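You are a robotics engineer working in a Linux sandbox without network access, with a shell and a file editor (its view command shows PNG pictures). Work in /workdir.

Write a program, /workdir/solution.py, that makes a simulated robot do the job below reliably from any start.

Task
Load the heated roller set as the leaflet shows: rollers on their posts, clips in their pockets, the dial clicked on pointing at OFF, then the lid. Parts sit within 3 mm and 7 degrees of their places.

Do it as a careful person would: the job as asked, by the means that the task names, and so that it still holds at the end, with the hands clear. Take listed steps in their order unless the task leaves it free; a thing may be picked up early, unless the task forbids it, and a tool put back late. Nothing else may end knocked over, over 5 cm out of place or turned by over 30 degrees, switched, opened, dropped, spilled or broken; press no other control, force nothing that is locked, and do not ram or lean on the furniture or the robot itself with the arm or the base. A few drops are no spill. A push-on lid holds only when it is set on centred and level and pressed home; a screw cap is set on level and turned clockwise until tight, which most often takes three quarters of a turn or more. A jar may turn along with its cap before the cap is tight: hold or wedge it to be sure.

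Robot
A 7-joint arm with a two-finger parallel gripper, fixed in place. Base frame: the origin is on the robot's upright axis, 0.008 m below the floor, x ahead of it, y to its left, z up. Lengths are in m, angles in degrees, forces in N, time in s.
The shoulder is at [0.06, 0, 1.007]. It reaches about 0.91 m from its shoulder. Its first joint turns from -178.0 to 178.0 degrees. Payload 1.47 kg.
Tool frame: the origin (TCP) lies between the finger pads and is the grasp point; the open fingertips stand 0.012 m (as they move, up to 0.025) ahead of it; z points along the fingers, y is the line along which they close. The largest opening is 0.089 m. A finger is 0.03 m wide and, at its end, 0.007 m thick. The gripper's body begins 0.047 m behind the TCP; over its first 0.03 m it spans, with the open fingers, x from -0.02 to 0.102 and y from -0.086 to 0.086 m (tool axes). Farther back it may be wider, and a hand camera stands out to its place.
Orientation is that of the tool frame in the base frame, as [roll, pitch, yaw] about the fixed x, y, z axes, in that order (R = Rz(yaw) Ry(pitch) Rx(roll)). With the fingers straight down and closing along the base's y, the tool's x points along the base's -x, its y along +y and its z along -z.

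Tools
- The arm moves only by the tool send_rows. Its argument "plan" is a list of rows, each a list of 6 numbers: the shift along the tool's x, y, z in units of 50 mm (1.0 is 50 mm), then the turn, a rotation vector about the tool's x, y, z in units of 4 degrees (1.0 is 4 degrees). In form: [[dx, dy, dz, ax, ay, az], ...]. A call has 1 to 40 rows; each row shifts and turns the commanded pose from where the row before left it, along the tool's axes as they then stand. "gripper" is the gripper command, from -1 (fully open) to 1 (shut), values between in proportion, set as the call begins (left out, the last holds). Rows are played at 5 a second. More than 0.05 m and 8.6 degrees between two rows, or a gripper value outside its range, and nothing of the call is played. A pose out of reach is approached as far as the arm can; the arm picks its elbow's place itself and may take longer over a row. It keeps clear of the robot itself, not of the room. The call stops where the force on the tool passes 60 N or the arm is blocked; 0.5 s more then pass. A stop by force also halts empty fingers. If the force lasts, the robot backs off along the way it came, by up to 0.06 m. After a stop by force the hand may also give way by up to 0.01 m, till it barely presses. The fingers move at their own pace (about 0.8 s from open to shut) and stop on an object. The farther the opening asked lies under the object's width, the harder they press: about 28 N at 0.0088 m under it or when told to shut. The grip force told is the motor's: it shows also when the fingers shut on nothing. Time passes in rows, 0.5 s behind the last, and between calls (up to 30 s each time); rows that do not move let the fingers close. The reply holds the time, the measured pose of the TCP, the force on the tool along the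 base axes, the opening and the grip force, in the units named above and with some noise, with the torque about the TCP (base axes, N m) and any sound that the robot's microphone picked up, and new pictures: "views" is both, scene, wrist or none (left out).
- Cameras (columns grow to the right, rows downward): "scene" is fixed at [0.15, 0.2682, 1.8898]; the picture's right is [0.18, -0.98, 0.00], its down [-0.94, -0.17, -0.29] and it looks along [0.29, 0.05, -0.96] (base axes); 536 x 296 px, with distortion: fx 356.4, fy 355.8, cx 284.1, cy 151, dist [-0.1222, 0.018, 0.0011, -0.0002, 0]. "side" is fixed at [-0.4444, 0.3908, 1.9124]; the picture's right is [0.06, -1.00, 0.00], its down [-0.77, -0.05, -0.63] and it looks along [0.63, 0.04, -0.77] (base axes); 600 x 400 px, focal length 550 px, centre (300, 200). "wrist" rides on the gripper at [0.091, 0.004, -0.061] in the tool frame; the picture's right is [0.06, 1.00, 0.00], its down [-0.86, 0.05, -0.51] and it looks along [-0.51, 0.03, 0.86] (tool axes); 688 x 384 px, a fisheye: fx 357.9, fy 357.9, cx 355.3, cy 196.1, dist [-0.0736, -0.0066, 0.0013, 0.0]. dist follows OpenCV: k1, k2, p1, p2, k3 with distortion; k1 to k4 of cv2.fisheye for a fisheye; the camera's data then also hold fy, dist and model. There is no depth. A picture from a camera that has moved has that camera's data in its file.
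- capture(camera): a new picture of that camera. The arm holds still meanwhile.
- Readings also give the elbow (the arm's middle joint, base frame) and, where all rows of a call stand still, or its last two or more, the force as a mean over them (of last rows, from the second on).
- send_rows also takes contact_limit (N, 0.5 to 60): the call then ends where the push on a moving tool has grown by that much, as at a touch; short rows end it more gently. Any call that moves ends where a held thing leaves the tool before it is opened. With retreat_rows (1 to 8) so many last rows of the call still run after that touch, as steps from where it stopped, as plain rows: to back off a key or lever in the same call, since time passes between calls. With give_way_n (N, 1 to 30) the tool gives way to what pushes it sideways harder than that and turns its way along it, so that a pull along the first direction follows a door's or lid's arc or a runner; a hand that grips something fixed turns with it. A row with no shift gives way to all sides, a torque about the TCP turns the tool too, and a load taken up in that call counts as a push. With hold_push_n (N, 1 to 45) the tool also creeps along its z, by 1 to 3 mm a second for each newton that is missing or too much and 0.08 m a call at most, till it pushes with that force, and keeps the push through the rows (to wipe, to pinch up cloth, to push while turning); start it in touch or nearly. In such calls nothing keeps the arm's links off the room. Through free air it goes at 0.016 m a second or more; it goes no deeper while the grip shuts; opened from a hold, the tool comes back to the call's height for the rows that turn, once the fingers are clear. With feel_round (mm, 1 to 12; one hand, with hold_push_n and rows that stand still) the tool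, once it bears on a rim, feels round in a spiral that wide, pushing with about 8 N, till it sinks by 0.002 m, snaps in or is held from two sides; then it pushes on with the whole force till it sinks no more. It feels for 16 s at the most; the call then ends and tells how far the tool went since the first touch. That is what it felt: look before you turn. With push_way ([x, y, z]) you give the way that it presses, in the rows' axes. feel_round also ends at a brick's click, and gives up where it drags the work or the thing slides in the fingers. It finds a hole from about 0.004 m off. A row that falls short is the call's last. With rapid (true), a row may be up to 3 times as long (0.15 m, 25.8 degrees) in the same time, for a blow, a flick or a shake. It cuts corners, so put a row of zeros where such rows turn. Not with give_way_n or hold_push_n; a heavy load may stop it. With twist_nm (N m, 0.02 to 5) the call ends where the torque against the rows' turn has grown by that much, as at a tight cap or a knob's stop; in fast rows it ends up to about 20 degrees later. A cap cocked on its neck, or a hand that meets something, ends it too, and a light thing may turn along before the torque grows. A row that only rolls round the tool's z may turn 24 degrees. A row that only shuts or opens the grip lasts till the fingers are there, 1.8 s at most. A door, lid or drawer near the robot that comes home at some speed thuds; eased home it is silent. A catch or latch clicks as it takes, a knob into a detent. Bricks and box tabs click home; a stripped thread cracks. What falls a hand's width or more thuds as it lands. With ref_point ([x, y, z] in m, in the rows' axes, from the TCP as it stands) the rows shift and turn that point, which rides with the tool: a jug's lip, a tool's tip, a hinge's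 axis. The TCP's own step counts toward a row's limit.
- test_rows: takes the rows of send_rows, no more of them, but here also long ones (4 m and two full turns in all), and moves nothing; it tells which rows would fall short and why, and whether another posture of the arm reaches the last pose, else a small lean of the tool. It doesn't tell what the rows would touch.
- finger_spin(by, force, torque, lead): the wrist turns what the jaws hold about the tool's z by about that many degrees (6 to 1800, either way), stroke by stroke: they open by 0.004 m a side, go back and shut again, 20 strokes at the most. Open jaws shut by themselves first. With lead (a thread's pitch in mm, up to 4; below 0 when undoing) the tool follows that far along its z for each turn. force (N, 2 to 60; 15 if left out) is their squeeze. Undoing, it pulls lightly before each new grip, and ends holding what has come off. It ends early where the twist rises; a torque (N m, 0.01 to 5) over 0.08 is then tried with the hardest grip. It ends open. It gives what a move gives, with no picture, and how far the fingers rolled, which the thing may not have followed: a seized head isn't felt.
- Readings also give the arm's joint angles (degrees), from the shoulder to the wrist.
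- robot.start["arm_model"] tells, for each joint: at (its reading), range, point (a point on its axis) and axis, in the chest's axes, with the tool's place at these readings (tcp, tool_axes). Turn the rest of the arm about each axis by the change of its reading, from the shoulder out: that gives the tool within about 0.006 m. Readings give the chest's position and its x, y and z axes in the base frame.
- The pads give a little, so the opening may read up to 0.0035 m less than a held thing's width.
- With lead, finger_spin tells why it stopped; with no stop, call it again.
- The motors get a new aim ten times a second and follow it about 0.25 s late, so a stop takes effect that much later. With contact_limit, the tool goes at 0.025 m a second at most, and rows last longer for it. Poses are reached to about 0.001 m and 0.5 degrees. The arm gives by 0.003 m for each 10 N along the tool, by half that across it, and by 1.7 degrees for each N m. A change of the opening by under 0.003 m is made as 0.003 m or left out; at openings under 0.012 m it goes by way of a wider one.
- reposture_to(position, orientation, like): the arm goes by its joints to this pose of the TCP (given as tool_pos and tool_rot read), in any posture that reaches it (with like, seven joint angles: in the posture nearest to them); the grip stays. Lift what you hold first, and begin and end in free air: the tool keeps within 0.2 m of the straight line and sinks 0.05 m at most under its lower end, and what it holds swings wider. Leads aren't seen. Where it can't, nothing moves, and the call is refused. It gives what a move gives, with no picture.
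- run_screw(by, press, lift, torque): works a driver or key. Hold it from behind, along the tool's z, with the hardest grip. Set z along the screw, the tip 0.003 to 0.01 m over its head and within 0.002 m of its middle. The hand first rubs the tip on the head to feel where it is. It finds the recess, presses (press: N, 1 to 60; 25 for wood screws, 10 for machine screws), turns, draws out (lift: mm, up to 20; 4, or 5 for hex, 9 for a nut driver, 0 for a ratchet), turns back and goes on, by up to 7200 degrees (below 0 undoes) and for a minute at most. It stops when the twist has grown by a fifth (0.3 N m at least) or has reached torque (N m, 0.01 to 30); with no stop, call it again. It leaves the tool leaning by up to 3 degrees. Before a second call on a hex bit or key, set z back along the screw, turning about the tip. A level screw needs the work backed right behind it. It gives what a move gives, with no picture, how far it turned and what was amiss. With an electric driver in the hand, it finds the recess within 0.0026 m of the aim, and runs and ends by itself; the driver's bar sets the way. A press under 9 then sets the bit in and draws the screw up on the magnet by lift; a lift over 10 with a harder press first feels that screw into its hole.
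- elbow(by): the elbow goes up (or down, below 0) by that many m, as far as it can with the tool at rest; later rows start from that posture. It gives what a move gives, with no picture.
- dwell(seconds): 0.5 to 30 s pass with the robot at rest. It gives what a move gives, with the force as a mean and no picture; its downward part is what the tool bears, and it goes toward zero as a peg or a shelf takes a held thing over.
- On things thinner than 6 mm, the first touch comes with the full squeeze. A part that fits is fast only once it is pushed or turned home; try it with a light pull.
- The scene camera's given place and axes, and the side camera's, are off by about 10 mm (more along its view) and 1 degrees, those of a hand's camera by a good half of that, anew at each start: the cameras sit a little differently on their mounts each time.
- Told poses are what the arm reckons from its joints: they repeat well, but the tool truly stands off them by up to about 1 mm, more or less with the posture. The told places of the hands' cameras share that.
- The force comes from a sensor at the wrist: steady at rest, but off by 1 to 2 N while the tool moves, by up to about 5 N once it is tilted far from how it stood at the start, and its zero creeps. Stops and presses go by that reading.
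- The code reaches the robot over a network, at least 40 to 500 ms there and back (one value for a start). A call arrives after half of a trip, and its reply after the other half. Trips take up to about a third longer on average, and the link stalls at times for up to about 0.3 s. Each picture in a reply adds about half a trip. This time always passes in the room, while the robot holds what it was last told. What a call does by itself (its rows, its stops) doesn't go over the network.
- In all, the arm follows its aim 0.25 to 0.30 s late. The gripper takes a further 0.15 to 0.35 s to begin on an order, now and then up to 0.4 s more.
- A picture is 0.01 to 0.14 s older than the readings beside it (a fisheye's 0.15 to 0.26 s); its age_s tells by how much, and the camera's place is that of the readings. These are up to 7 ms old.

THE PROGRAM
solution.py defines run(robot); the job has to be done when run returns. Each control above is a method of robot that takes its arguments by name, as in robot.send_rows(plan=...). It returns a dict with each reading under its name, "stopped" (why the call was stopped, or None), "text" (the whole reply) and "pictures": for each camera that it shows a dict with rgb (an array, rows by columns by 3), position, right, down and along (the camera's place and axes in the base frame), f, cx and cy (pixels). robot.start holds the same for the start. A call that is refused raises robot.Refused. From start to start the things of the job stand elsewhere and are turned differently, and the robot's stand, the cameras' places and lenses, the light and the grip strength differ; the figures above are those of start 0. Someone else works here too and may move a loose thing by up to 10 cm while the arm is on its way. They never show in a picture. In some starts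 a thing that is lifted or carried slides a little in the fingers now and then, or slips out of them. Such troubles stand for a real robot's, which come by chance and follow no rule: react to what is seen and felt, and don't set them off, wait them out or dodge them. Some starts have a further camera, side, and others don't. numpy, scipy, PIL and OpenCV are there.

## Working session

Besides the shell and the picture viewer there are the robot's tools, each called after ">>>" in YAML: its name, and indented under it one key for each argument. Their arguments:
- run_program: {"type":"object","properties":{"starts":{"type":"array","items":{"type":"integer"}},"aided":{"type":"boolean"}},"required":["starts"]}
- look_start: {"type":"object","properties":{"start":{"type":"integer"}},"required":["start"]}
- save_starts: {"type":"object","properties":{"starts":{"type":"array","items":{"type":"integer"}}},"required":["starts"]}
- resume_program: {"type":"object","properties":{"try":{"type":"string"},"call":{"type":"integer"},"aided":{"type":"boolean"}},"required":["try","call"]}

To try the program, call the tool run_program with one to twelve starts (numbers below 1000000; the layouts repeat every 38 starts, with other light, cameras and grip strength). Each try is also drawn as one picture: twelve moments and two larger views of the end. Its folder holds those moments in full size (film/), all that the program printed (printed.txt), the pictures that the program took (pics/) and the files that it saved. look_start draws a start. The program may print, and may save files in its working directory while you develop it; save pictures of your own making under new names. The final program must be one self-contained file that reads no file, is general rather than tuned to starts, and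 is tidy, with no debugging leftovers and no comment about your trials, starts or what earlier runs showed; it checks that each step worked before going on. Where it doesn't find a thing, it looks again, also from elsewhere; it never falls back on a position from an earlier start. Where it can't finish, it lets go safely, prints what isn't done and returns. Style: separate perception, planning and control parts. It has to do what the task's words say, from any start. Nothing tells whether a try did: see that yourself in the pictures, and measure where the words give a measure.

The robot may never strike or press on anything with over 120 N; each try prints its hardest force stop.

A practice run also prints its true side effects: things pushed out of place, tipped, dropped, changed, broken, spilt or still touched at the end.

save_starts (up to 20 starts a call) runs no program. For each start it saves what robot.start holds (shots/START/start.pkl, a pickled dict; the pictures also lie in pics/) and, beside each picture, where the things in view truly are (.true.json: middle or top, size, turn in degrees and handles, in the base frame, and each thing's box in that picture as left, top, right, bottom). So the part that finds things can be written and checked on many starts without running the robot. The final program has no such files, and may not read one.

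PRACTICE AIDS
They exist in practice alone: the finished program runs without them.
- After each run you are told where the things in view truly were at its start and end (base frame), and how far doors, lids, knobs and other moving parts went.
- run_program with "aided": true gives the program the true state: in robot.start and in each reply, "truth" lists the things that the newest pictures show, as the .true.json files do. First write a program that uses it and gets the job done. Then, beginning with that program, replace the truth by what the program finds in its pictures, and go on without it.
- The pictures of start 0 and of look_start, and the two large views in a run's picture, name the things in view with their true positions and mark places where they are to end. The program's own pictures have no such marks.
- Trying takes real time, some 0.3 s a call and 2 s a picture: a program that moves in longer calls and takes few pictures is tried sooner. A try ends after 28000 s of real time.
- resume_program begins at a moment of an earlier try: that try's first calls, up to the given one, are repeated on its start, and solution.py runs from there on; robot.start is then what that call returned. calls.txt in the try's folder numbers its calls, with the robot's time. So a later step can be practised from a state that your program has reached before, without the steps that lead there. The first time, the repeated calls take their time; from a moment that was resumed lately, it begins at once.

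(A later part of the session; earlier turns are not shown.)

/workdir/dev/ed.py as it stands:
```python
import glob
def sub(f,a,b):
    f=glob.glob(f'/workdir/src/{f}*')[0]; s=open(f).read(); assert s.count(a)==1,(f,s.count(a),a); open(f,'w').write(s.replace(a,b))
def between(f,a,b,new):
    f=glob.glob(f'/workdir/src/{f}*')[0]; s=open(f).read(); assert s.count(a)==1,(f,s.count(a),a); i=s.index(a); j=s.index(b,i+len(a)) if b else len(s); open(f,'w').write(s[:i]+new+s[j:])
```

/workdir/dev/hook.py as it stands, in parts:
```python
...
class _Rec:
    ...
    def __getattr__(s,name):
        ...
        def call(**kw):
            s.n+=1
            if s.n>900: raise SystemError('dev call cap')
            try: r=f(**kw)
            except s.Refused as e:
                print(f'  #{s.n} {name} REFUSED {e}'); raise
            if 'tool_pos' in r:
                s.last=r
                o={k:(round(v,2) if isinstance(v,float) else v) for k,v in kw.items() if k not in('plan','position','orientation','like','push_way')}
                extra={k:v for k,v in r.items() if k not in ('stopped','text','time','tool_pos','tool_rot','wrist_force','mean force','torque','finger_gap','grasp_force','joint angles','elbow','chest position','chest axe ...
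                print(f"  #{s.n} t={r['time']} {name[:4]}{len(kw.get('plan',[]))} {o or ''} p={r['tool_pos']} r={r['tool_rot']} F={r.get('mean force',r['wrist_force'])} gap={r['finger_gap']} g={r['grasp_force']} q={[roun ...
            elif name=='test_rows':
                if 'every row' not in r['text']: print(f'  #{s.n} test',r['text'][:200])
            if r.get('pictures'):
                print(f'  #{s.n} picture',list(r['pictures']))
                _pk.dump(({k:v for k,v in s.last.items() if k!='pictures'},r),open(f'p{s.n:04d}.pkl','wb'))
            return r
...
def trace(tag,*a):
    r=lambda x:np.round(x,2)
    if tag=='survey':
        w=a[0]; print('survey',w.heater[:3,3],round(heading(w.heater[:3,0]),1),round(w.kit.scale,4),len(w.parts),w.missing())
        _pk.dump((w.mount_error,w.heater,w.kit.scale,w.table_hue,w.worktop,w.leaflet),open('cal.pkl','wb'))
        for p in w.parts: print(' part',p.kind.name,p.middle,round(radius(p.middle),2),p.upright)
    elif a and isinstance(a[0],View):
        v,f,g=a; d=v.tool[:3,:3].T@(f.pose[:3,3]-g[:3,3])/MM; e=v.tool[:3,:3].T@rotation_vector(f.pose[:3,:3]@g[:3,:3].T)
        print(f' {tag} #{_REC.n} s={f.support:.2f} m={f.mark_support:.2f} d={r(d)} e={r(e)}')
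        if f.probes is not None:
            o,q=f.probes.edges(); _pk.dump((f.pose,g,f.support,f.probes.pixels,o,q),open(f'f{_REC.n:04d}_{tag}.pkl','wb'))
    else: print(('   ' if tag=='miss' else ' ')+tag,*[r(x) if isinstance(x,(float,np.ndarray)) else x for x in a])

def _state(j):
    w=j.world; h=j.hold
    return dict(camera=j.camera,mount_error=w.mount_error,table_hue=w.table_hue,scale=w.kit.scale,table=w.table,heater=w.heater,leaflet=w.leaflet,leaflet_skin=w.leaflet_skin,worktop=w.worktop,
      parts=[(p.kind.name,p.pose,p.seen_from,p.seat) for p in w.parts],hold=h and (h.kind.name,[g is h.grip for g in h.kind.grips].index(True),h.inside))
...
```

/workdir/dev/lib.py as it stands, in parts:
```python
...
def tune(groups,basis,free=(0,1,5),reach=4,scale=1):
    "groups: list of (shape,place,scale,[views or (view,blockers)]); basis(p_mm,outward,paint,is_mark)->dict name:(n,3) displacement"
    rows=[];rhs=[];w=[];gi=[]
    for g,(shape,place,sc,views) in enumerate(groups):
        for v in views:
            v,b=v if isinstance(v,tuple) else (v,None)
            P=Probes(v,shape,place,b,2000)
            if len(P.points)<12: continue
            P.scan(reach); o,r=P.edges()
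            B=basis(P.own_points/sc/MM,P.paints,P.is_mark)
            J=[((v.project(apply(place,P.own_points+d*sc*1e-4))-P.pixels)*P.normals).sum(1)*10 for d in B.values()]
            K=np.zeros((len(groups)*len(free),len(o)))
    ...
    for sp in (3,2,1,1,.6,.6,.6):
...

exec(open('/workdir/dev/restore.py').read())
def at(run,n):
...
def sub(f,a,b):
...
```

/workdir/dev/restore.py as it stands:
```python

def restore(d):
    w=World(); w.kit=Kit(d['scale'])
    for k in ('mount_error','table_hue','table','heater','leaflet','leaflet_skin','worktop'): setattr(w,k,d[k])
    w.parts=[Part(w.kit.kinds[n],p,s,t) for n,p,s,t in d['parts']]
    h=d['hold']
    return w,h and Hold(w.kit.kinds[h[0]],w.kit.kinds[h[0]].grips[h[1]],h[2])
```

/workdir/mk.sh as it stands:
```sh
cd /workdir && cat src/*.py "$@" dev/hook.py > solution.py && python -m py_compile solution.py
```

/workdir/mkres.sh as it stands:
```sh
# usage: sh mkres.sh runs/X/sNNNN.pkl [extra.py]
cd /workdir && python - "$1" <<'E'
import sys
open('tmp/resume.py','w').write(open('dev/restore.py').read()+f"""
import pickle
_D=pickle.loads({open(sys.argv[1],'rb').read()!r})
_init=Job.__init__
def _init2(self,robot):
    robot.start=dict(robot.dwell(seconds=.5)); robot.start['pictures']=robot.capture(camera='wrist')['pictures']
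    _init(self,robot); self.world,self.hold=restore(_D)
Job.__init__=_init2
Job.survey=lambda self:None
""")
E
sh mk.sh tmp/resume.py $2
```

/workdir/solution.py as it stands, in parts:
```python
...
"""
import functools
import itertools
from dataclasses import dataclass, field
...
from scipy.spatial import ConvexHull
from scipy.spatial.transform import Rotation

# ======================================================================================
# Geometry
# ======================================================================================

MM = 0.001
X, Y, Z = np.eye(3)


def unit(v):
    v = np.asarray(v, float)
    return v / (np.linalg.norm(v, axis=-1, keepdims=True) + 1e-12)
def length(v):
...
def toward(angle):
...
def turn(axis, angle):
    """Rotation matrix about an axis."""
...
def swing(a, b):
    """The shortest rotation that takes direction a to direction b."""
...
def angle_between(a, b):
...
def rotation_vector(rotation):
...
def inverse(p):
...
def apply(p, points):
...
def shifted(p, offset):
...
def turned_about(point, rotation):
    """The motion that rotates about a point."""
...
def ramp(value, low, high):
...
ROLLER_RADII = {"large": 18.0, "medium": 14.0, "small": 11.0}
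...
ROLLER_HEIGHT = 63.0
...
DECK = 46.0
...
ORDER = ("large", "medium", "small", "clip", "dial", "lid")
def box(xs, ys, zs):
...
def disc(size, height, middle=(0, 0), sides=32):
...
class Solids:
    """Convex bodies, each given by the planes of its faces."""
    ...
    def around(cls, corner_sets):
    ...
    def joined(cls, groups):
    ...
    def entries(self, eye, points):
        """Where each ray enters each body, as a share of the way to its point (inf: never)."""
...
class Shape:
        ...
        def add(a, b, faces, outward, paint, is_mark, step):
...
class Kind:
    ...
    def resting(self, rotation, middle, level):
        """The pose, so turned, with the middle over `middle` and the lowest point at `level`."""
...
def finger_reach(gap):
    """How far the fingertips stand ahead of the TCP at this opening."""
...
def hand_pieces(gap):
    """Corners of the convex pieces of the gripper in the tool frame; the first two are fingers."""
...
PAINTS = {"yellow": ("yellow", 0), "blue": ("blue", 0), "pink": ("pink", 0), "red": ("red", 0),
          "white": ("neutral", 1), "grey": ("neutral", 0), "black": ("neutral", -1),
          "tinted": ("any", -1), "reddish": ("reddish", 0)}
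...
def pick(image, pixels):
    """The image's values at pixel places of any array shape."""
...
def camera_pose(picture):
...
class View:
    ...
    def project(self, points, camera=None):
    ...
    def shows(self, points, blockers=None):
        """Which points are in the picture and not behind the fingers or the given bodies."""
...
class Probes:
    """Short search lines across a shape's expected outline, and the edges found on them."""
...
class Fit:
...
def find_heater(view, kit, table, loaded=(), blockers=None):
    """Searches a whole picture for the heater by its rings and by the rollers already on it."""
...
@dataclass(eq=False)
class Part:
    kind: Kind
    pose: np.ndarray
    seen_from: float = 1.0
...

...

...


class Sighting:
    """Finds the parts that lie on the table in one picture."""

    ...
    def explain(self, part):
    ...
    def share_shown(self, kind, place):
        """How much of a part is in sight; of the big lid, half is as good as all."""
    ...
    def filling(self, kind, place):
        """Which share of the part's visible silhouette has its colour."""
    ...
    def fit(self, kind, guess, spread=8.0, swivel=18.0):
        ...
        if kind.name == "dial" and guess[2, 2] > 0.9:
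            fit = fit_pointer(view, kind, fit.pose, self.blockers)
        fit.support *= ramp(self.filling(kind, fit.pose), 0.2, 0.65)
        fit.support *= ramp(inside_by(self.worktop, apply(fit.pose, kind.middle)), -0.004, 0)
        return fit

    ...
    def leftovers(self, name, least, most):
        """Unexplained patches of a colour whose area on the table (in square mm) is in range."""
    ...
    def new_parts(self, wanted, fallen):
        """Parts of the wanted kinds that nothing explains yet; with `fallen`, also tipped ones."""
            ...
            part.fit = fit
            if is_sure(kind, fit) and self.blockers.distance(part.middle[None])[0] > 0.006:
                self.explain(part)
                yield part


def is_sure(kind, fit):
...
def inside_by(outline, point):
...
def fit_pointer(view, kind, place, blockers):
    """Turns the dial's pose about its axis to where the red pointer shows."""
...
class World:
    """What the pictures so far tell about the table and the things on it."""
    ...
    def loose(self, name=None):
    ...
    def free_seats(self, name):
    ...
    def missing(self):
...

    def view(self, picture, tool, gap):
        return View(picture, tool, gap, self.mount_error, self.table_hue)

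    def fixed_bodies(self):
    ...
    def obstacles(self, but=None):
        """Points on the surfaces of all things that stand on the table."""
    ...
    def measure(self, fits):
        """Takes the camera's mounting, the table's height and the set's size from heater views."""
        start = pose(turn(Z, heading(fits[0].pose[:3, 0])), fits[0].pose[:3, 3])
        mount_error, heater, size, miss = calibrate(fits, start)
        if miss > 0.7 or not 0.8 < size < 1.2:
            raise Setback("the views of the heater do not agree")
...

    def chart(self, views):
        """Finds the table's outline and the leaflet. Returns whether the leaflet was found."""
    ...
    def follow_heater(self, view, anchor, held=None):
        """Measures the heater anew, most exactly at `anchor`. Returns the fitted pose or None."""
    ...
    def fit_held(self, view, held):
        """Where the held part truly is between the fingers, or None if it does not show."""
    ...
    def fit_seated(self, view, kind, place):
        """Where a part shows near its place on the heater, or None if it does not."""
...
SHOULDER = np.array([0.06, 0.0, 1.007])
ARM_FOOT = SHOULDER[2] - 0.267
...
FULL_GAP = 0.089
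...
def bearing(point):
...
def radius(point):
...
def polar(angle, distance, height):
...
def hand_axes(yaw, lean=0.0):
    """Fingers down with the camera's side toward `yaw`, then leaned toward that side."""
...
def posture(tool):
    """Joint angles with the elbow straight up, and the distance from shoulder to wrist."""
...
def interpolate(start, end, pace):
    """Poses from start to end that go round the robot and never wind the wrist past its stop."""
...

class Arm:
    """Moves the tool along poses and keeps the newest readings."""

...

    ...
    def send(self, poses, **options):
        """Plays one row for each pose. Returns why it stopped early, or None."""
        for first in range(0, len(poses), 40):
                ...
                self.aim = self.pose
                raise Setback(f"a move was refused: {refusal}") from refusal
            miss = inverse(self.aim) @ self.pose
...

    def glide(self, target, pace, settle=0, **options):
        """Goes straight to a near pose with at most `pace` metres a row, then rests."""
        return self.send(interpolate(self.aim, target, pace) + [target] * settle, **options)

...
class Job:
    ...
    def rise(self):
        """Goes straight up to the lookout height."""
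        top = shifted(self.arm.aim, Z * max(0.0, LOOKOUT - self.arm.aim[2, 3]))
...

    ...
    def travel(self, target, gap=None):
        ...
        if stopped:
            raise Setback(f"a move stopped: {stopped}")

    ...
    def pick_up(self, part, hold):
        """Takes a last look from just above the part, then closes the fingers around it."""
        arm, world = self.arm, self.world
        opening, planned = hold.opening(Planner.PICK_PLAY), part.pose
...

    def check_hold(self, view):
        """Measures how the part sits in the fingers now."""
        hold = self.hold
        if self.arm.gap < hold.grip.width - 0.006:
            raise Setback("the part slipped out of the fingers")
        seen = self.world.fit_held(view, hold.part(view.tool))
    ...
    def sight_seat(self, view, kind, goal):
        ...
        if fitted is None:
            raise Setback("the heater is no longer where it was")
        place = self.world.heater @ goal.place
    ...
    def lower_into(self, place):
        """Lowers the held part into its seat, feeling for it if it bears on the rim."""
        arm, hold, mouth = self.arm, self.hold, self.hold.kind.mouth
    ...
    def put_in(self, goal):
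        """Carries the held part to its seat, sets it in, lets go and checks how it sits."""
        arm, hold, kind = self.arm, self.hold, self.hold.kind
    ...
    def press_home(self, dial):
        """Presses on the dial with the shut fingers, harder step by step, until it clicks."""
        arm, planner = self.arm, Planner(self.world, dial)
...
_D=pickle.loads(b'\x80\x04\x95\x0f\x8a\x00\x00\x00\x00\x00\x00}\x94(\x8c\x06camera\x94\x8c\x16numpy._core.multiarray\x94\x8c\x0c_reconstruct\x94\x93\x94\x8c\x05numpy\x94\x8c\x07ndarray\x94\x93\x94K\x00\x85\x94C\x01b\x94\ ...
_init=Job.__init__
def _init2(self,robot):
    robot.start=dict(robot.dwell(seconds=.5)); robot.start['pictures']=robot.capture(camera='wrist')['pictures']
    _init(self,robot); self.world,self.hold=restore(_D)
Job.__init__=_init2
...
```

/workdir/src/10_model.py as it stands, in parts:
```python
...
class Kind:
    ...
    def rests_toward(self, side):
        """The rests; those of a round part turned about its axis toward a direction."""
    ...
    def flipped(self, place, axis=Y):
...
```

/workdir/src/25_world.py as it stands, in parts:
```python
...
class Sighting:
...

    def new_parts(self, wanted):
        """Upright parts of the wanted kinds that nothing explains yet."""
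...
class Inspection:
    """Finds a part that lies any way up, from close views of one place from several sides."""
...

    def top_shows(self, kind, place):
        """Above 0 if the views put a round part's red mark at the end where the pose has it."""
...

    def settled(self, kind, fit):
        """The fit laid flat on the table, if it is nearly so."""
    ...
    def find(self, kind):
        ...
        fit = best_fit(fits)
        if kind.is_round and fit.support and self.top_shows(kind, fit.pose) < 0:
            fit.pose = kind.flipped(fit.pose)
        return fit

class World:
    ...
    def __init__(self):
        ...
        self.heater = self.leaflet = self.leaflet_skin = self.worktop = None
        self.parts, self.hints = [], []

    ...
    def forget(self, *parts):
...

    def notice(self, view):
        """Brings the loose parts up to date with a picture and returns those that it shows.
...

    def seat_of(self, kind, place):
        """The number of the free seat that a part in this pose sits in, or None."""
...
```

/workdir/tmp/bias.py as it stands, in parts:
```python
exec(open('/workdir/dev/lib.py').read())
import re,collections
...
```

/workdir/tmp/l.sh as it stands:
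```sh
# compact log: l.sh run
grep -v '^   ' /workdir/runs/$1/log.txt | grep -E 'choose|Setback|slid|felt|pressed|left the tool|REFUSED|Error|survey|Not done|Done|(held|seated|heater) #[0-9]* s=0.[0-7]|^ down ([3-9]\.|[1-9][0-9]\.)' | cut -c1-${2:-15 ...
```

```bash
cd /workdir && cat > src/35_plan.py <<'E'
SPAN_LIMIT = 0.638
CRUISE = 0.128  # above the table, clear of everything but the leaflet
LOOKOUT = ARM_FOOT + 0.38  # a height that is clear of the leaflet, too
LEANS = (0, 10, -10, 20, -20, 30, -30, 40, -40, 50, -50, 60)


@functools.cache
def hand_body(gap_mm, first=0):
    pieces = hand_pieces(gap_mm * MM)[first:]
    return Solids.around(pieces), np.vstack(pieces)


def strain(tool):
    """How awkward a pose is for the arm: 0 is easy, inf cannot be taken."""
    joints, span = posture(tool)
    if not 0.17 < span < SPAN_LIMIT or abs(joints[6]) > 150 or abs(joints[4]) > 100 or joints[5] < 10:
        return np.inf
    return (abs(joints[6]) / 200 + 1.5 * ramp(abs(joints[6]), 115, 150) + 2 * ramp(span, 0.62, 0.64)
            + ramp(-joints[5], -25, -10))


def within_reach(tool, span=SPAN_LIMIT + 0.003):
    """The pose, drawn toward the robot as far as the arm's length demands."""
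    for _ in range(3):
        excess = posture(tool)[1] - span
        if excess <= 0:
            break
        tool = shifted(tool, -toward(bearing(tool[:3, 3])) * excess * 1.05)
    return tool


def is_near(a, b, distance, angle):
    step = inverse(a) @ b
    return length(step[:3, 3]) < distance and length(rotation_vector(step[:3, :3])) < angle


def station(angle, distance):
    """A pose high over the table from which the camera looks down."""
    return pose(hand_axes(angle, np.interp(distance, (0.42, 0.62), (20, 30))),
                polar(angle, distance, LOOKOUT))


def station_over(point):
    return station(bearing(point), np.clip(radius(point) - 0.06, 0.36, 0.66))


def facing(camera, point, yaw, lean, distance):
    """The pose from which the camera (given in the tool frame) looks at a point."""
    axes = hand_axes(yaw, lean)
    return pose(axes, point - axes @ apply(camera, distance * Z))


def up_along_pads(line):
    """The steepest direction between finger pads that close along a line."""
    return unit(Z - line[2] * line)


@dataclass
class Hold:
    """A part in the fingers; `inside` is its pose in the tool frame."""
    kind: Kind
    grip: Grip
    inside: np.ndarray
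    play: float = 0.016
    seat_tries: int = 0

    @property
    def pick_gap(self):
        return min(FULL_GAP, self.grip.width + self.play)

    @property
    def release_gap(self):
        return min(FULL_GAP, self.grip.width + (0.004 if self.kind.name == "clip" else 0.007))

    def part(self, tool):
        return Part(self.kind, tool @ self.inside)

    def tool(self, place):
        return place @ inverse(self.inside)

    def standoff(self, place):
        """The pose over a part from which the fingers go down around it."""
        tool, top = self.tool(place), apply(place, self.kind.corners)[:, 2].max()
        tips = apply(tool, np.vstack(hand_pieces(self.pick_gap)[:2]))[:, 2].min()
        return shifted(tool, up_along_pads(tool[:3, 1]) * (top + 0.018 - tips))


@dataclass
class Goal:
    """Where a held part is to go: a seat (with the pose in the heater's frame) or the table."""
    place: np.ndarray
    seat: int = None
    cost: float = 0.0


class Planner:
    """Chooses grasps, places and ways that the arm can take and that keep clear of all else."""

    def __init__(self, world, kind=None, part=None):
        """Plans for moving a part of a kind. The fingers fit between seated clips."""
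        clips = [p for p in world.seated if p.kind is kind and kind.name == "clip"]
        self.world, self.points = world, world.obstacles(but=[part, *clips])

    def clearance(self, tool, gap, hold=None):
        """The least distance from the hand, and from what it holds, to other things."""
        body, corners = hand_body(round(gap / MM))
        if hold:
            body = Solids.joined([body, hold.kind.bulk.at(hold.inside)])
            corners = np.vstack([corners, apply(hold.inside, hold.kind.corners)])
        corners = apply(tool, corners)
        low, high = corners.min(axis=0) - 0.02, corners.max(axis=0) + 0.02
        near = self.points[((self.points > low) & (self.points < high)).all(axis=1)]
        return body.at(tool).distance(near).min(initial=0.02) if len(near) else 0.02

    @staticmethod
    def lowest(tool, gap, hold=None):
        corners = hand_body(round(gap / MM))[1]
        if hold:
            corners = np.vstack([corners, apply(hold.inside, hold.kind.corners)])
        return apply(tool, corners)[:, 2].min()

    def tightness(self, tool, gap, least, wanted):
        room = self.clearance(tool, gap)
        return np.inf if room < least else 4 * ramp(-room, -wanted, -least) ** 2

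    @staticmethod
    def closing_lines(part, grip):
        axis = part.pose[:3, 2]
        if grip.axis is None and abs(axis[2]) > 0.8:
            yaws = bearing(part.middle) + np.arange(0, 360, 15)
            return [unit(np.cross(axis, toward(yaw))) for yaw in yaws]
        line = unit(np.cross(Z, axis)) if grip.axis is None else part.pose[:3, :3] @ grip.axis
        return [line, -line] if abs(line[2]) < 0.72 else []

    def grasps(self, part, grip):
        """Ways to take a grip on a part as it lies, each with a cost for how unusual it is."""
        floor = part.pose[2, 3] + grip.floor if part.upright else self.world.table
        centre, palm = apply(part.pose, grip.height * Z), hand_body(round(grip.width / MM), 4)[0]
        for line, lean in itertools.product(self.closing_lines(part, grip), LEANS):
            down = -up_along_pads(line)
            axes = np.array([np.cross(line, down), line, down]).T @ turn(Y, lean)
            for aside in (0.0, 0.006, -0.006, 0.011, -0.011):
                tool = pose(axes, centre - axes @ (aside, 0, finger_reach(grip.width)))
                depth = min(grip.depth, (floor + 0.002 - self.lowest(tool, grip.width)) / axes[2, 2])
                inside = inverse(tool @ pose(position=depth * Z)) @ part.pose
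                if depth > 0.002 and palm.distance(apply(inside, part.kind.corners)).min() > 0.002:
                    yield (abs(lean) / 15 + 150 * abs(aside) + 1 - depth / grip.depth + 3 * abs(line[2]),
                           Hold(part.kind, grip, inside))

    def pick_cost(self, part, hold, shunned):
        """Rates a grasp for reach and room; narrows the fingers' play where room is short."""
        tool = hold.tool(part.pose)
        cost = max(strain(tool), strain(shifted(tool, 0.06 * Z)))
        for hold.play, extra in ((0.016, 0.0), (0.007, 2.0)) if cost < np.inf else ():
            extra += self.tightness(tool, hold.pick_gap, 0.0015, 0.012)
            if extra < np.inf:
                return cost + extra + 5 * sum(is_near(tool, other, 0.015, 25) for other in shunned)
        return np.inf

    def picks(self, part, grips, shunned):
        """The grasps that the arm can take, with their costs, best first."""
        order = itertools.count()
        queue = [(cost + 0.2 * rank, next(order), False, hold) for rank, grip in enumerate(grips)
                 for cost, hold in self.grasps(part, grip)]
        heapq.heapify(queue)
        while queue and queue[0][0] < np.inf:
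            cost, number, rated, hold = heapq.heappop(queue)
            if rated:
                yield cost, hold
            else:
                heapq.heappush(queue, (cost + self.pick_cost(part, hold, shunned), number, True, hold))

    def place_cost(self, hold, place, budget=np.inf):
        tool = hold.tool(place)
        cost = angle_between(tool[:3, 2], -Z) / 30
        if cost >= min(budget, 2.1) or self.lowest(tool, hold.grip.width) < self.world.table + 0.001:
            return np.inf
        cost += max(strain(tool), strain(shifted(tool, (hold.kind.mouth + 0.02) * Z)))
        if cost >= budget:
            return np.inf
        return cost + self.tightness(shifted(tool, 0.004 * Z), hold.release_gap, 0.0, 0.004)

    def seat_for(self, hold, budget=np.inf):
        """The best free seat for a part held this way, or None."""
        best, kind = None, hold.kind
        for seat, spin in itertools.product(self.world.free_seats(kind.name), kind.spins):
            place = kind.seats[seat] @ pose(turn(Z, spin))
            cost = self.place_cost(hold, self.world.heater @ place, budget)
            if cost < budget:
                best, budget = Goal(place, seat, cost), cost
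        return best

    def free_spots(self, kind, near):
        """Roomy places on the table within easy reach."""
        spots = []
        for angle, distance in itertools.product(np.arange(-70, 71, 3), np.arange(0.4, 0.69, 0.02)):
            spot = polar(bearing(self.world.deck) + angle, distance, self.world.table)
            edge = inside_by(self.world.worktop, spot)
            if edge > 0.05:
                room = min(length(self.points[::3, :2] - spot[:2]).min(), edge - 0.02) - kind.girth
                cost = length(spot - near) + 2 * max(0, distance - 0.6) - 12 * min(room, 0.07)
                spots.append((cost, spot))
        return [spot for _, spot in sorted(spots, key=lambda pair: pair[0])[:40:5]]

    def stopover_for(self, hold, spots, budget=np.inf):
        """The best way to set a held part down on the table, as nearly upright as can be."""
        best, kind, world = None, hold.kind, self.world
        for up, (rank, spot) in itertools.product(kind.rests_toward(-hold.inside[2]), enumerate(spots)):
            least = 6 * (1 - up[2]) + rank / 2
            for spin in range(0, 360, 20) if least < budget else ():
                place = kind.resting(turn(Z, spin) @ swing(up, Z), spot, world.table)
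                cost = least + self.place_cost(hold, place, budget - least)
                if (cost < budget and kind.bulk.at(place).distance(self.points).min() > 0.012
                        and min(inside_by(world.worktop, c) for c in apply(place, kind.corners)) > 0):
                    best, budget = Goal(place, None, cost), cost
        return best

    def transfer(self, part, direct, shunned):
        """The cheapest (cost, hold) that takes a part to a seat, or else to a stopover."""
        kind, best, tried = part.kind, (np.inf, None), set()
        spots = [] if direct else self.free_spots(kind, part.middle)
        for cost, hold in self.picks(part, kind.grips[:1] if direct else kind.grips, shunned):
            if cost >= best[0] - 0.2 or direct and cost > 9:
                break
            form = hold.inside[:3, 2:] if kind.name in ROLLER_RADII else hold.inside
            form = (form.round(4) + 0.0).tobytes()
            if form not in tried:
                tried.add(form)
                budget = best[0] - cost
                goal = self.seat_for(hold, budget) if direct else self.stopover_for(hold, spots, budget)
                if goal:
                    hold.seat_tries = 2 * direct
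                    best = cost + goal.cost, hold
        return best

    def raised(self, tool, height, gap, hold=None):
        return shifted(tool, Z * max(0.0, self.world.table + height - self.lowest(tool, gap, hold)))

    def route(self, start, end, gap, hold=None):
        """Poses, one for each row, that rise from start and cross over all things to above end."""
        def drawn_in(tool, by):
            return shifted(tool, -np.clip(radius(tool[:3, 3]) - 0.33, 0, by) * toward(bearing(tool[:3, 3])))

        best = -np.inf, None
        for height, inward in ((CRUISE, 0), (CRUISE + 0.07, 0), (CRUISE, 0.1), (0.22, 0.12), (0.33, 0.1)):
            first, last = (self.raised(tool, height, gap, hold) for tool in (start, end))
            stops = [first, drawn_in(first, inward), drawn_in(last, inward), last]
            across = [within_reach(p) for a, b in zip(stops, stops[1:]) if not np.allclose(a, b)
                      for p in interpolate(a, b, 0.03 if hold else 0.04)]
            room = min([self.clearance(p, gap, hold) for p in across], default=0.02)
            if room > best[0]:
                over = self.raised(end, CRUISE - 0.014, gap, hold)
                up, down = ([within_reach(p) for p in interpolate(*ends, 0.02)]
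                            for ends in ((start, first), (last, over)))
                best = room, up + up[-1:] + across + across[-1:] + down
            if room > 0.012:
                break
        if best[0] < 0.002:
            raise Setback("no free way was found")
        return best[1]

    def vantages(self, camera, spot, count=4):
        """Poses from which the camera sees a spot from as different sides as it can."""
        options, leaflet = [], Solids.around([self.world.leaflet])
        for yaw, lean in itertools.product(range(-140, 141, 20), (0, 15, 30, 45)):
            tool = self.raised(facing(camera, spot, bearing(spot) + yaw, lean, 0.25), CRUISE, FULL_GAP)
            tool = within_reach(tool, SPAN_LIMIT - 0.005)
            eye = tool @ camera
            if (strain(tool) < np.inf and angle_between(spot - eye[:3, 3], eye[:3, 2]) < 18
                    and leaflet.entries(eye[:3, 3], spot[None]).min() > 0.8
                    and self.clearance(tool, FULL_GAP) > 0.015):
                options.append((tool, unit(spot - eye[:3, 3])))
        sights = np.array([sight for _, sight in options]).reshape(-1, 3)
        chosen, apart = set(), 2 - sights[:, 2]
        while len(chosen) < min(count, len(options)):
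            chosen.add(apart.argmax())
            apart = np.minimum(apart, length(sights - sights[apart.argmax()]))
        return [options[number][0] for number in sorted(chosen)]

    def press_pose(self, part):
        """The pose in which the tips of the shut fingers stand on a part."""
        top = apply(part.pose, (part.kind.height + finger_reach(0.0)) * Z)
        return min((pose(hand_axes(yaw), top) for yaw in range(0, 360, 15)),
                   key=lambda tool: strain(tool) + self.tightness(tool, 0.0, 0.0, 0.015))


def next_pick(world, name, shunned):
    """The part to take next and how to hold it: one of the named kind for its seat, or for a
    stopover on the table, or else a part that is in the way. `shunned` grasps have failed."""
    parts = sorted(world.loose(name), key=lambda p: (not p.upright, -radius(p.middle)))
    in_the_way = [p for p in world.loose() if p.kind.name != name
                  and any(p.distance(part.middle) < 0.05 for part in parts)]
    for candidates, direct in ((parts, True), (parts, False), (in_the_way, False)):
        best = np.inf, None, None
        for part in candidates:
            if best[0] > 4:
                cost, hold = Planner(world, part.kind, part).transfer(part, direct, shunned)
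                best = min(best, (cost, part, hold), key=lambda option: option[0])
        if best[1]:
            trace("choose", name, best[0], best[1].middle, direct)
            return best[1:]
    return None, None


E
cat > src/40_control.py <<'E'
# ======================================================================================
# Control
# ======================================================================================


class Arm:
    """Moves the tool along poses and keeps the newest readings."""

    def __init__(self, robot):
        self.robot, self.reading, self.sounds = robot, robot.start, []
        self.aim = self.pose
        self.camera = inverse(self.pose) @ camera_pose(robot.start["pictures"]["wrist"])

    @property
    def pose(self):
        rotation = Rotation.from_euler("xyz", self.reading["tool_rot"], degrees=True)
        return pose(rotation.as_matrix(), self.reading["tool_pos"])

    @property
    def force(self):
        return np.array(self.reading.get("mean force", self.reading["wrist_force"]), float)

    @property
    def gap(self):
        return self.reading["finger_gap"]

    @property
    def is_wound(self):
        """Whether the elbow has wandered far to one side."""
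        return abs(self.reading["joint angles"][2]) > 55

    def picture(self):
        return self.robot.capture(camera="wrist")["pictures"]["wrist"]

    def send(self, poses, gap=None, **options):
        """Plays one row for each pose. Returns why it stopped early, or None."""
        if gap is not None:
            options["gripper"] = float(np.clip(1 - 2 * gap / FULL_GAP, -1, 1))
        for first in range(0, len(poses), 40):
            rows = []
            for target in poses[first:first + 40]:
                step = inverse(self.aim) @ target
                rows.append([*(step[:3, 3] / 0.05), *(rotation_vector(step[:3, :3]) / 4)])
                self.aim = target
            try:
                self.reading = self.robot.send_rows(plan=np.round(rows, 6).tolist(), **options)
            except self.robot.Refused as refusal:
                self.aim = self.pose
                raise Setback(f"a move was refused: {refusal}") from refusal
            trace("miss", (self.pose[:3, 3] - self.aim[:3, 3]) / MM)
            self.sounds.append(str(self.reading.get("heard")))
            stopped = self.reading["stopped"]
            if not stopped and not is_near(self.aim, self.pose, 0.02, 4):
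                stopped = "the tool fell short"
            if stopped:
                self.aim = self.pose
                if "left the tool" in stopped:
                    raise Setback("the part slipped out of the fingers")
                return stopped
        return None

    def glide(self, target, pace, settle=0, **options):
        """Goes straight to a near pose with at most `pace` metres a row, then rests."""
        return self.send(interpolate(self.aim, target, pace) + [target] * settle, **options)

    def steer(self, target, pace, touch):
        """Goes from where the tool truly is to a near pose. Returns whether it met something."""
        self.aim = self.pose
        return bool(self.glide(target, pace, contact_limit=touch))

    def lift(self, height, pace):
        poses = interpolate(self.aim, shifted(self.aim, height * Z), pace)
        return self.send([within_reach(p) for p in poses + poses[-1:] * 2])

    def rise(self):
        """Goes straight up to the lookout height."""
        if self.aim[2, 3] < LOOKOUT - 0.01:
            self.lift(LOOKOUT - self.aim[2, 3], 0.03)

    def set_gap(self, gap):
        return self.send([self.aim] * 3, gap)

    def feel_round(self, width, push):
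        down = self.aim[:3, :3].T @ -Z
        self.send([self.aim] * 2, feel_round=width, hold_push_n=push, push_way=down.tolist())
        self.aim = self.pose

    def unwind(self, angle):
        """Rises and goes by the joints to a lookout, so that the elbow ends straight up."""
        self.rise()
        for target in (station(angle, 0.44), station(bearing(self.aim[:3, 3]), 0.42)):
            angles = Rotation.from_matrix(target[:3, :3]).as_euler("xyz", degrees=True)
            with contextlib.suppress(self.robot.Refused):
                self.reading = self.robot.reposture_to(
                    position=target[:3, 3].tolist(), orientation=angles.tolist(),
                    like=posture(target)[0].tolist())
                self.aim = self.pose
                return


class Handler:
    """Takes parts, carries them and puts them down, by sight and by touch."""

    def __init__(self, arm, world):
        self.arm, self.world = arm, world
        self.hold, self.shunned = None, []

    @property
    def held(self):
        return self.hold and self.hold.part(self.arm.pose)

    def look(self):
        return self.world.view(self.arm.picture(), self.arm.pose, self.arm.gap)

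    def travel(self, target, gap=None):
        """Goes over all things to above a pose, and from there down to it, ready to stop."""
        arm, target = self.arm, within_reach(target)
        route = Planner(self.world).route(arm.aim, target, max(arm.gap, gap or 0.0), self.hold)
        arrives = is_near(route[-1], target, 0.001, 1)
        stopped = arm.send(route + [target] * 2 * arrives, gap)
        if not stopped and not arrives:
            stopped = arm.glide(target, 0.005, settle=2, contact_limit=5)
        if stopped:
            raise Setback(f"a move stopped: {stopped}")

    def pick_up(self, part, hold):
        """Takes a last look from just above the part, then closes the fingers around it.
        Leaves it where it is if that look calls for another grasp."""
        arm, world, name = self.arm, self.world, part.kind.name
        planned, was_sure = hold.tool(part.pose), part.seen_from == 0
        self.travel(hold.standoff(part.pose), hold.pick_gap)
        part.seen_from = 1.0
        if part not in world.notice(self.look()) and not (was_sure and part in world.parts):
            world.refute(part)
            raise Setback(f"the {name} part does not lie as it seemed to")
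        tool = hold.tool(part.pose)
        if (not is_near(tool, planned, 0.012, 12) or posture(tool)[1] > SPAN_LIMIT + 0.004
                or Planner(world, part.kind, part).clearance(tool, hold.pick_gap) < 0.0005):
            return
        world.forget(part)
        self.shunned.append(tool)
        arm.aim = arm.pose
        arm.glide(within_reach(hold.standoff(part.pose)), 0.01)
        if arm.glide(tool, 0.005, contact_limit=4) and not is_near(arm.pose, tool, 0.002, 3):
            raise Setback(f"the fingers met something on their way down to the {name} part")
        arm.set_gap(0.0)
        if not self.fits(hold):
            raise Setback(f"the fingers did not close on the {name} part")
        inside = inverse(arm.pose) @ part.pose
        hold.inside = shifted(hold.inside, (inside[:3, 3] - hold.inside[:3, 3]) * (1, 0, 1))
        self.shunned.pop()
        self.hold = hold

    def fits(self, hold):
        return abs(self.arm.gap - hold.grip.width + 0.001) < 0.0035

    def regroup(self):
        """After a setback: keeps what is still in the fingers, or else opens them, and rises."""
        arm, hold = self.arm, self.hold
        self.hold = None
        if hold:
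            arm.set_gap(0.0)
        if hold and arm.gap > 0.003:
            self.hold = hold
            hold.seat_tries *= self.fits(hold)
        elif arm.reading["grasp_force"] > 3:
            arm.set_gap(arm.gap + 0.008)
        arm.rise()

    def check_hold(self, view):
        """Measures how the part sits in the fingers now."""
        seen = self.world.fit_held(view, self.held)
        if seen is not None:
            self.hold.inside = inverse(view.tool) @ seen

    def let_go(self):
        hold, self.hold = self.hold, None
        self.arm.set_gap(max(hold.release_gap, self.arm.gap + 0.004))
        self.arm.lift(0.045, 0.01)

    def deliver(self):
        """Takes the held part to a seat or, if it cannot go there as it is held, to the table."""
        hold, planner = self.hold, Planner(self.world, self.hold.kind)
        goal = planner.seat_for(hold) if hold.seat_tries > 0 else None
        hold.seat_tries -= 1
        if goal:
            self.put_in(goal)
        else:
            self.set_down()

    def set_down(self):
        """Stands or lays the held part on a free place of the table."""
        arm, world, hold, planner = self.arm, self.world, self.hold, Planner(self.world)
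        spots = planner.free_spots(hold.kind, self.held.middle)
        goal = planner.stopover_for(hold, spots)
        if not goal:
            raise Setback(f"no place was found to set the {hold.kind.name} part down")
        self.travel(hold.tool(shifted(goal.place, 0.03 * Z)))
        self.check_hold(self.look())
        if not arm.glide(hold.tool(shifted(goal.place, 0.003 * Z)), 0.004, contact_limit=4):
            arm.glide(hold.tool(shifted(goal.place, -0.015 * Z)), 0.001, contact_limit=3)
        self.let_go()
        part = Part(hold.kind, goal.place)
        world.parts.append(part)
        if part not in world.notice(self.look()):
            world.forget(part)
            raise Setback(f"the {hold.kind.name} part did not stay as it was set down")

    def sight_seat(self, view, kind, seat):
        """A pose in the heater's frame, in the base frame as this picture shows it."""
        fitted = self.world.follow_heater(view, apply(seat, kind.mouth * Z), self.held)
        if fitted is None:
            raise Setback("the heater is no longer where it was")
        place = self.world.heater @ seat
        place[2, 3] = (fitted @ seat)[2, 3]
        return place

    def line_up(self, goal):
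        """Brings the held part over a seat, first above all rollers, then close to the seat.
        Returns the goal, which may be another by then, and its pose as last seen."""
        world, hold, kind = self.world, self.hold, self.hold.kind
        high = ROLLER_HEIGHT * world.kit.mm + 0.009
        low = kind.mouth + 0.018 if kind.name in ("clip", "dial") else high
        level = high
        for _ in range(5):
            hover = hold.tool(shifted(world.heater @ goal.place, level * Z))
            self.travel(hover)
            if not self.fits(hold):
                raise Setback(f"the {kind.name} part has shifted in the fingers")
            view = self.look()
            self.check_hold(view)
            place = self.sight_seat(view, kind, goal.place)
            if is_near(hover, hold.tool(shifted(place, level * Z)), 0.006, 5):
                if level == low:
                    return goal, place
                level = low
            else:
                goal, level = Planner(world, kind).seat_for(hold), high
                if not goal:
                    break
        raise Setback(f"the {kind.name} part cannot be lined up with a seat as it is held")

    def lower_into(self, place):
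        """Lowers the held part into its seat, feeling for it if it bears on the rim."""
        arm, hold, kind = self.arm, self.hold, self.hold.kind

        def height():
            return arm.pose[2, 3] - hold.tool(place)[2, 3]

        def steer(level, pace, aside=(0, 0)):
            return arm.steer(hold.tool(place @ pose(position=(*np.multiply(aside, MM), level))), pace, 3)

        entered = kind.mouth - 0.0035
        for above in (0.009, 0.006, 0.003):
            if steer(kind.mouth + above, 0.004):
                break
        if height() > kind.mouth + 0.0045:
            return False
        for aside in NUDGES.get(kind.name, [(0, 0)]):
            if any(aside):
                arm.glide(shifted(arm.aim, 0.003 * Z), 0.003)
                steer(kind.mouth + 0.002, 0.004, aside)
            steer(max(kind.mouth - 0.006, 0.0005), 0.0012, aside)
            trace("mouth", inverse(place)[:3, :3] @ (self.held.pose[:3, 3] - place[:3, 3] - kind.mouth * Z) / MM, arm.force, aside)
            if height() < entered:
                break
        if height() > entered and kind.is_round:
            arm.feel_round(4, 6)
            trace("felt", (self.held.pose[:3, 3] - place[:3, 3]) / MM, arm.reading["text"][-300:].replace("\n", " "))
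        if 0.002 < height() < kind.mouth - 0.002:
            arm.glide(shifted(arm.aim, (0.001 - height()) * Z), 0.004, contact_limit=4)
        trace("down", height() / MM, arm.force)
        return height() < min(entered, 0.03)

    def put_in(self, goal):
        """Carries the held part to its seat, sets it in, lets go and checks how it sits."""
        world, kind = self.world, self.hold.kind
        self.arm.sounds.clear()
        for _ in range(2):
            goal, place = self.line_up(goal)
            if self.lower_into(place):
                self.let_go()
                world.parts.append(Part(kind, world.heater @ goal.place, seat=goal.seat))
                self.check_seated(world.parts[-1])
                return
        raise Setback(f"the {kind.name} part did not go into its seat")

    def check_seated(self, part):
        if not self.world.confirm_seated(self.look(), [part]):
            self.world.forget(part)
            raise Setback(f"the {part.kind.name} part does not show in its seat")

    def press_home(self, dial):
        """Presses on the dial with the shut fingers, harder step by step, until it clicks."""
        arm, tool = self.arm, Planner(self.world, part=dial).press_pose(dial)
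        self.travel(shifted(tool, 0.02 * Z), 0.0)
        rest = arm.force
        arm.steer(shifted(tool, -0.004 * Z), 0.0015, 4)
        if abs(arm.pose[2, 3] - tool[2, 3]) > 0.003:
            raise Setback("the fingers did not find the top of the dial")
        for _ in range(12):
            load = arm.force - rest
            if self.heard_click() or load[2] > 48:
                break
            arm.glide(shifted(arm.aim, load * (0.1, 0.1, 0) * MM - 0.002 * Z), 0.002, settle=2)
        trace("pressed", self.heard_click(), load)
        arm.glide(shifted(arm.aim, 0.02 * Z), 0.004)
        arm.glide(shifted(arm.aim, 0.02 * Z), 0.01, settle=3, gap=0.035)
        self.check_seated(dial)

    def heard_click(self):
        return any("snap" in sound or "click" in sound for sound in self.arm.sounds)


E
cat > src/50_job.py <<'E'
# ======================================================================================
# The job
# ======================================================================================

# Lookouts over the table: degrees from the heater's bearing, and distance from the shoulder.
NEAR_STATIONS = ((38, 0.44), (30, 0.64), (0, 0.6), (-36, 0.62), (-30, 0.42))
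FAR_STATIONS = ((0, 0.36), (15, 0.52), (55, 0.62), (62, 0.4), (85, 0.5), (-16, 0.52), (-58, 0.6),
                (-60, 0.4), (-85, 0.5))


class Scout:
    """Takes the hand's camera to where it can see, and gives the pictures to the world."""

    def __init__(self, handler):
        self.handler, self.arm, self.world = handler, handler.arm, handler.world

    def look_from_above(self, tool):
        """Rises, moves where nothing can be in the way, and takes a picture."""
        self.arm.rise()
        if self.arm.glide(tool, 0.04, settle=2, gap=None if self.handler.hold else FULL_GAP):
            raise Setback("the arm did not get to its lookout")
        return self.handler.look()

    def tour(self, middle, stations):
        for angle, distance in stations:
            yield self.look_from_above(station(middle + angle, distance))

    def close_views(self, spot):
        for tool in Planner(self.world).vantages(self.arm.camera, spot):
            self.handler.travel(tool, FULL_GAP)
            yield self.handler.look()

    def sight_heater(self, scene, views):
        """Looks along the table, first where the scene camera points, until the heater shows."""
        world = self.world
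        first = bearing(apply(scene, Z * (world.table - scene[2, 3]) / scene[2, 2]))
        self.arm.unwind(first)
        for view in self.tour(first, ((0, 0.44),) + NEAR_STATIONS + FAR_STATIONS):
            views.append(view)
            fit = find_heater(view, world.kit, world.table)
            if fit.support > 0.6:
                world.table_hue = view.table_hue
                return fit
        raise Setback("the heater was not found")

    def survey(self, scene):
        """Finds and measures the heater, then the table, the leaflet and the parts."""
        world, views = self.world, []
        fits = [self.sight_heater(scene, views)]
        deck = np.append(fits[0].pose[:2, 3], world.table + DECK * MM)
        views += self.tour(bearing(deck), NEAR_STATIONS)
        for yaw, lean in ((-100, 25), (-35, 0), (35, 25), (100, 0)):
            tool = facing(self.arm.camera, deck, bearing(deck) + yaw, lean, 0.35)
            tool[2, 3] = LOOKOUT - 0.045
            views.append(self.look_from_above(within_reach(tool)))
            fits.append(find_heater(views[-1], world.kit, world.table))
        world.measure([fit for fit in fits if fit.support > 0.6])
        further = self.tour(bearing(deck), FAR_STATIONS)
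        while not world.chart(views):
            views.append(next(further, None))
            if views[-1] is None:
                raise Setback("the leaflet was not found")
        for view in views:
            world.notice(view)

    def sight_heater_again(self):
        """Finds the heater anew from above, and checks on the parts around it."""
        world = self.world
        for offset in (0, 12, -12):
            view = self.look_from_above(station_over(apply(turned_about(SHOULDER, turn(Z, offset)), world.deck)))
            if world.follow_heater(view, DECK * world.kit.mm * Z, self.handler.held) is not None:
                return
        raise Setback("the heater was not found again")

    def inspect(self, spot, half):
        """Looks at a place from several sides to tell which parts are there and how they lie."""
        views = list(self.close_views(spot))
        if len(views) > 1:
            self.world.locate(views, spot, half)

    def search(self, near):
        """Looks for the missing parts around a point, then on the heater and all over the table."""
        world, middle = self.world, bearing(self.world.deck)
        near = np.append(near[:2], world.table + (0.07 if length((near - world.deck)[:2]) < 0.15 else 0.02))
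        leads, done = [(0.0, near, 0.13)], []
        for views in ((), map(self.look_from_above, [station_over(near)]),
                      self.tour(middle, NEAR_STATIONS), self.tour(middle, FAR_STATIONS)):
            world.hints = []
            for view in views if world.missing() else ():
                world.notice(view)
                if not world.missing():
                    return
            leads += [(length(hint - near), hint, 0.07) for hint in world.hints]
            for _ in range(3):
                leads = [lead for lead in leads if all(length(lead[1] - spot) > 0.045 for spot in done)]
                if leads and world.missing():
                    _, spot, half = min(leads, key=lambda lead: lead[0])
                    done.append(spot)
                    self.inspect(spot, half)
            halves = apply(world.heater, box((-75, 75), (0,), (DECK + 20,)) * world.kit.mm)
            leads += [(length(spot - near) - 0.05, spot, 0.13) for spot in halves]

    def verify(self):
        """Checks that the parts that could have been knocked out of their seats are still there."""
        world = self.world
        unsure = [part for part in world.seated if part.kind.name not in ROLLER_RADII]
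        for view in self.close_views(np.mean([part.middle for part in unsure], axis=0)):
            confirmed = world.confirm_seated(view, unsure)
            unsure = [part for part in unsure if part not in confirmed]
            if not unsure:
                return
        world.forget(*unsure)
        raise Setback(f"a {unsure[0].kind.name} part does not show in its seat", unsure[0].middle)


class Job:
    """Works through the leaflet's steps, and looks again after each setback."""

    MOST_STEPS, MOST_SETBACKS_IN_A_ROW = 130, 8

    def __init__(self, robot):
        self.scene = camera_pose(robot.start["pictures"]["scene"])
        self.arm, self.world = Arm(robot), World()
        self.handler = Handler(self.arm, self.world)
        self.scout = Scout(self.handler)
        self.surveyed = self.verified = self.clicked = False
        self.presses, self.trouble = 0, None

    def due(self):
        return next((name for name in ORDER if self.world.free_seats(name)), None)

    def recover(self):
        self.handler.regroup()
        self.scout.sight_heater_again()
        if not self.handler.hold:
            self.scout.search(self.trouble)
        self.trouble, self.verified = None, False

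    def take(self, name):
        if self.arm.is_wound:
            self.arm.unwind(bearing(self.arm.aim[:3, 3]))
        part, hold = next_pick(self.world, name, self.handler.shunned)
        if part:
            self.handler.pick_up(part, hold)
            return
        places = [part.middle for part in self.world.loose(name)] + [self.world.deck]
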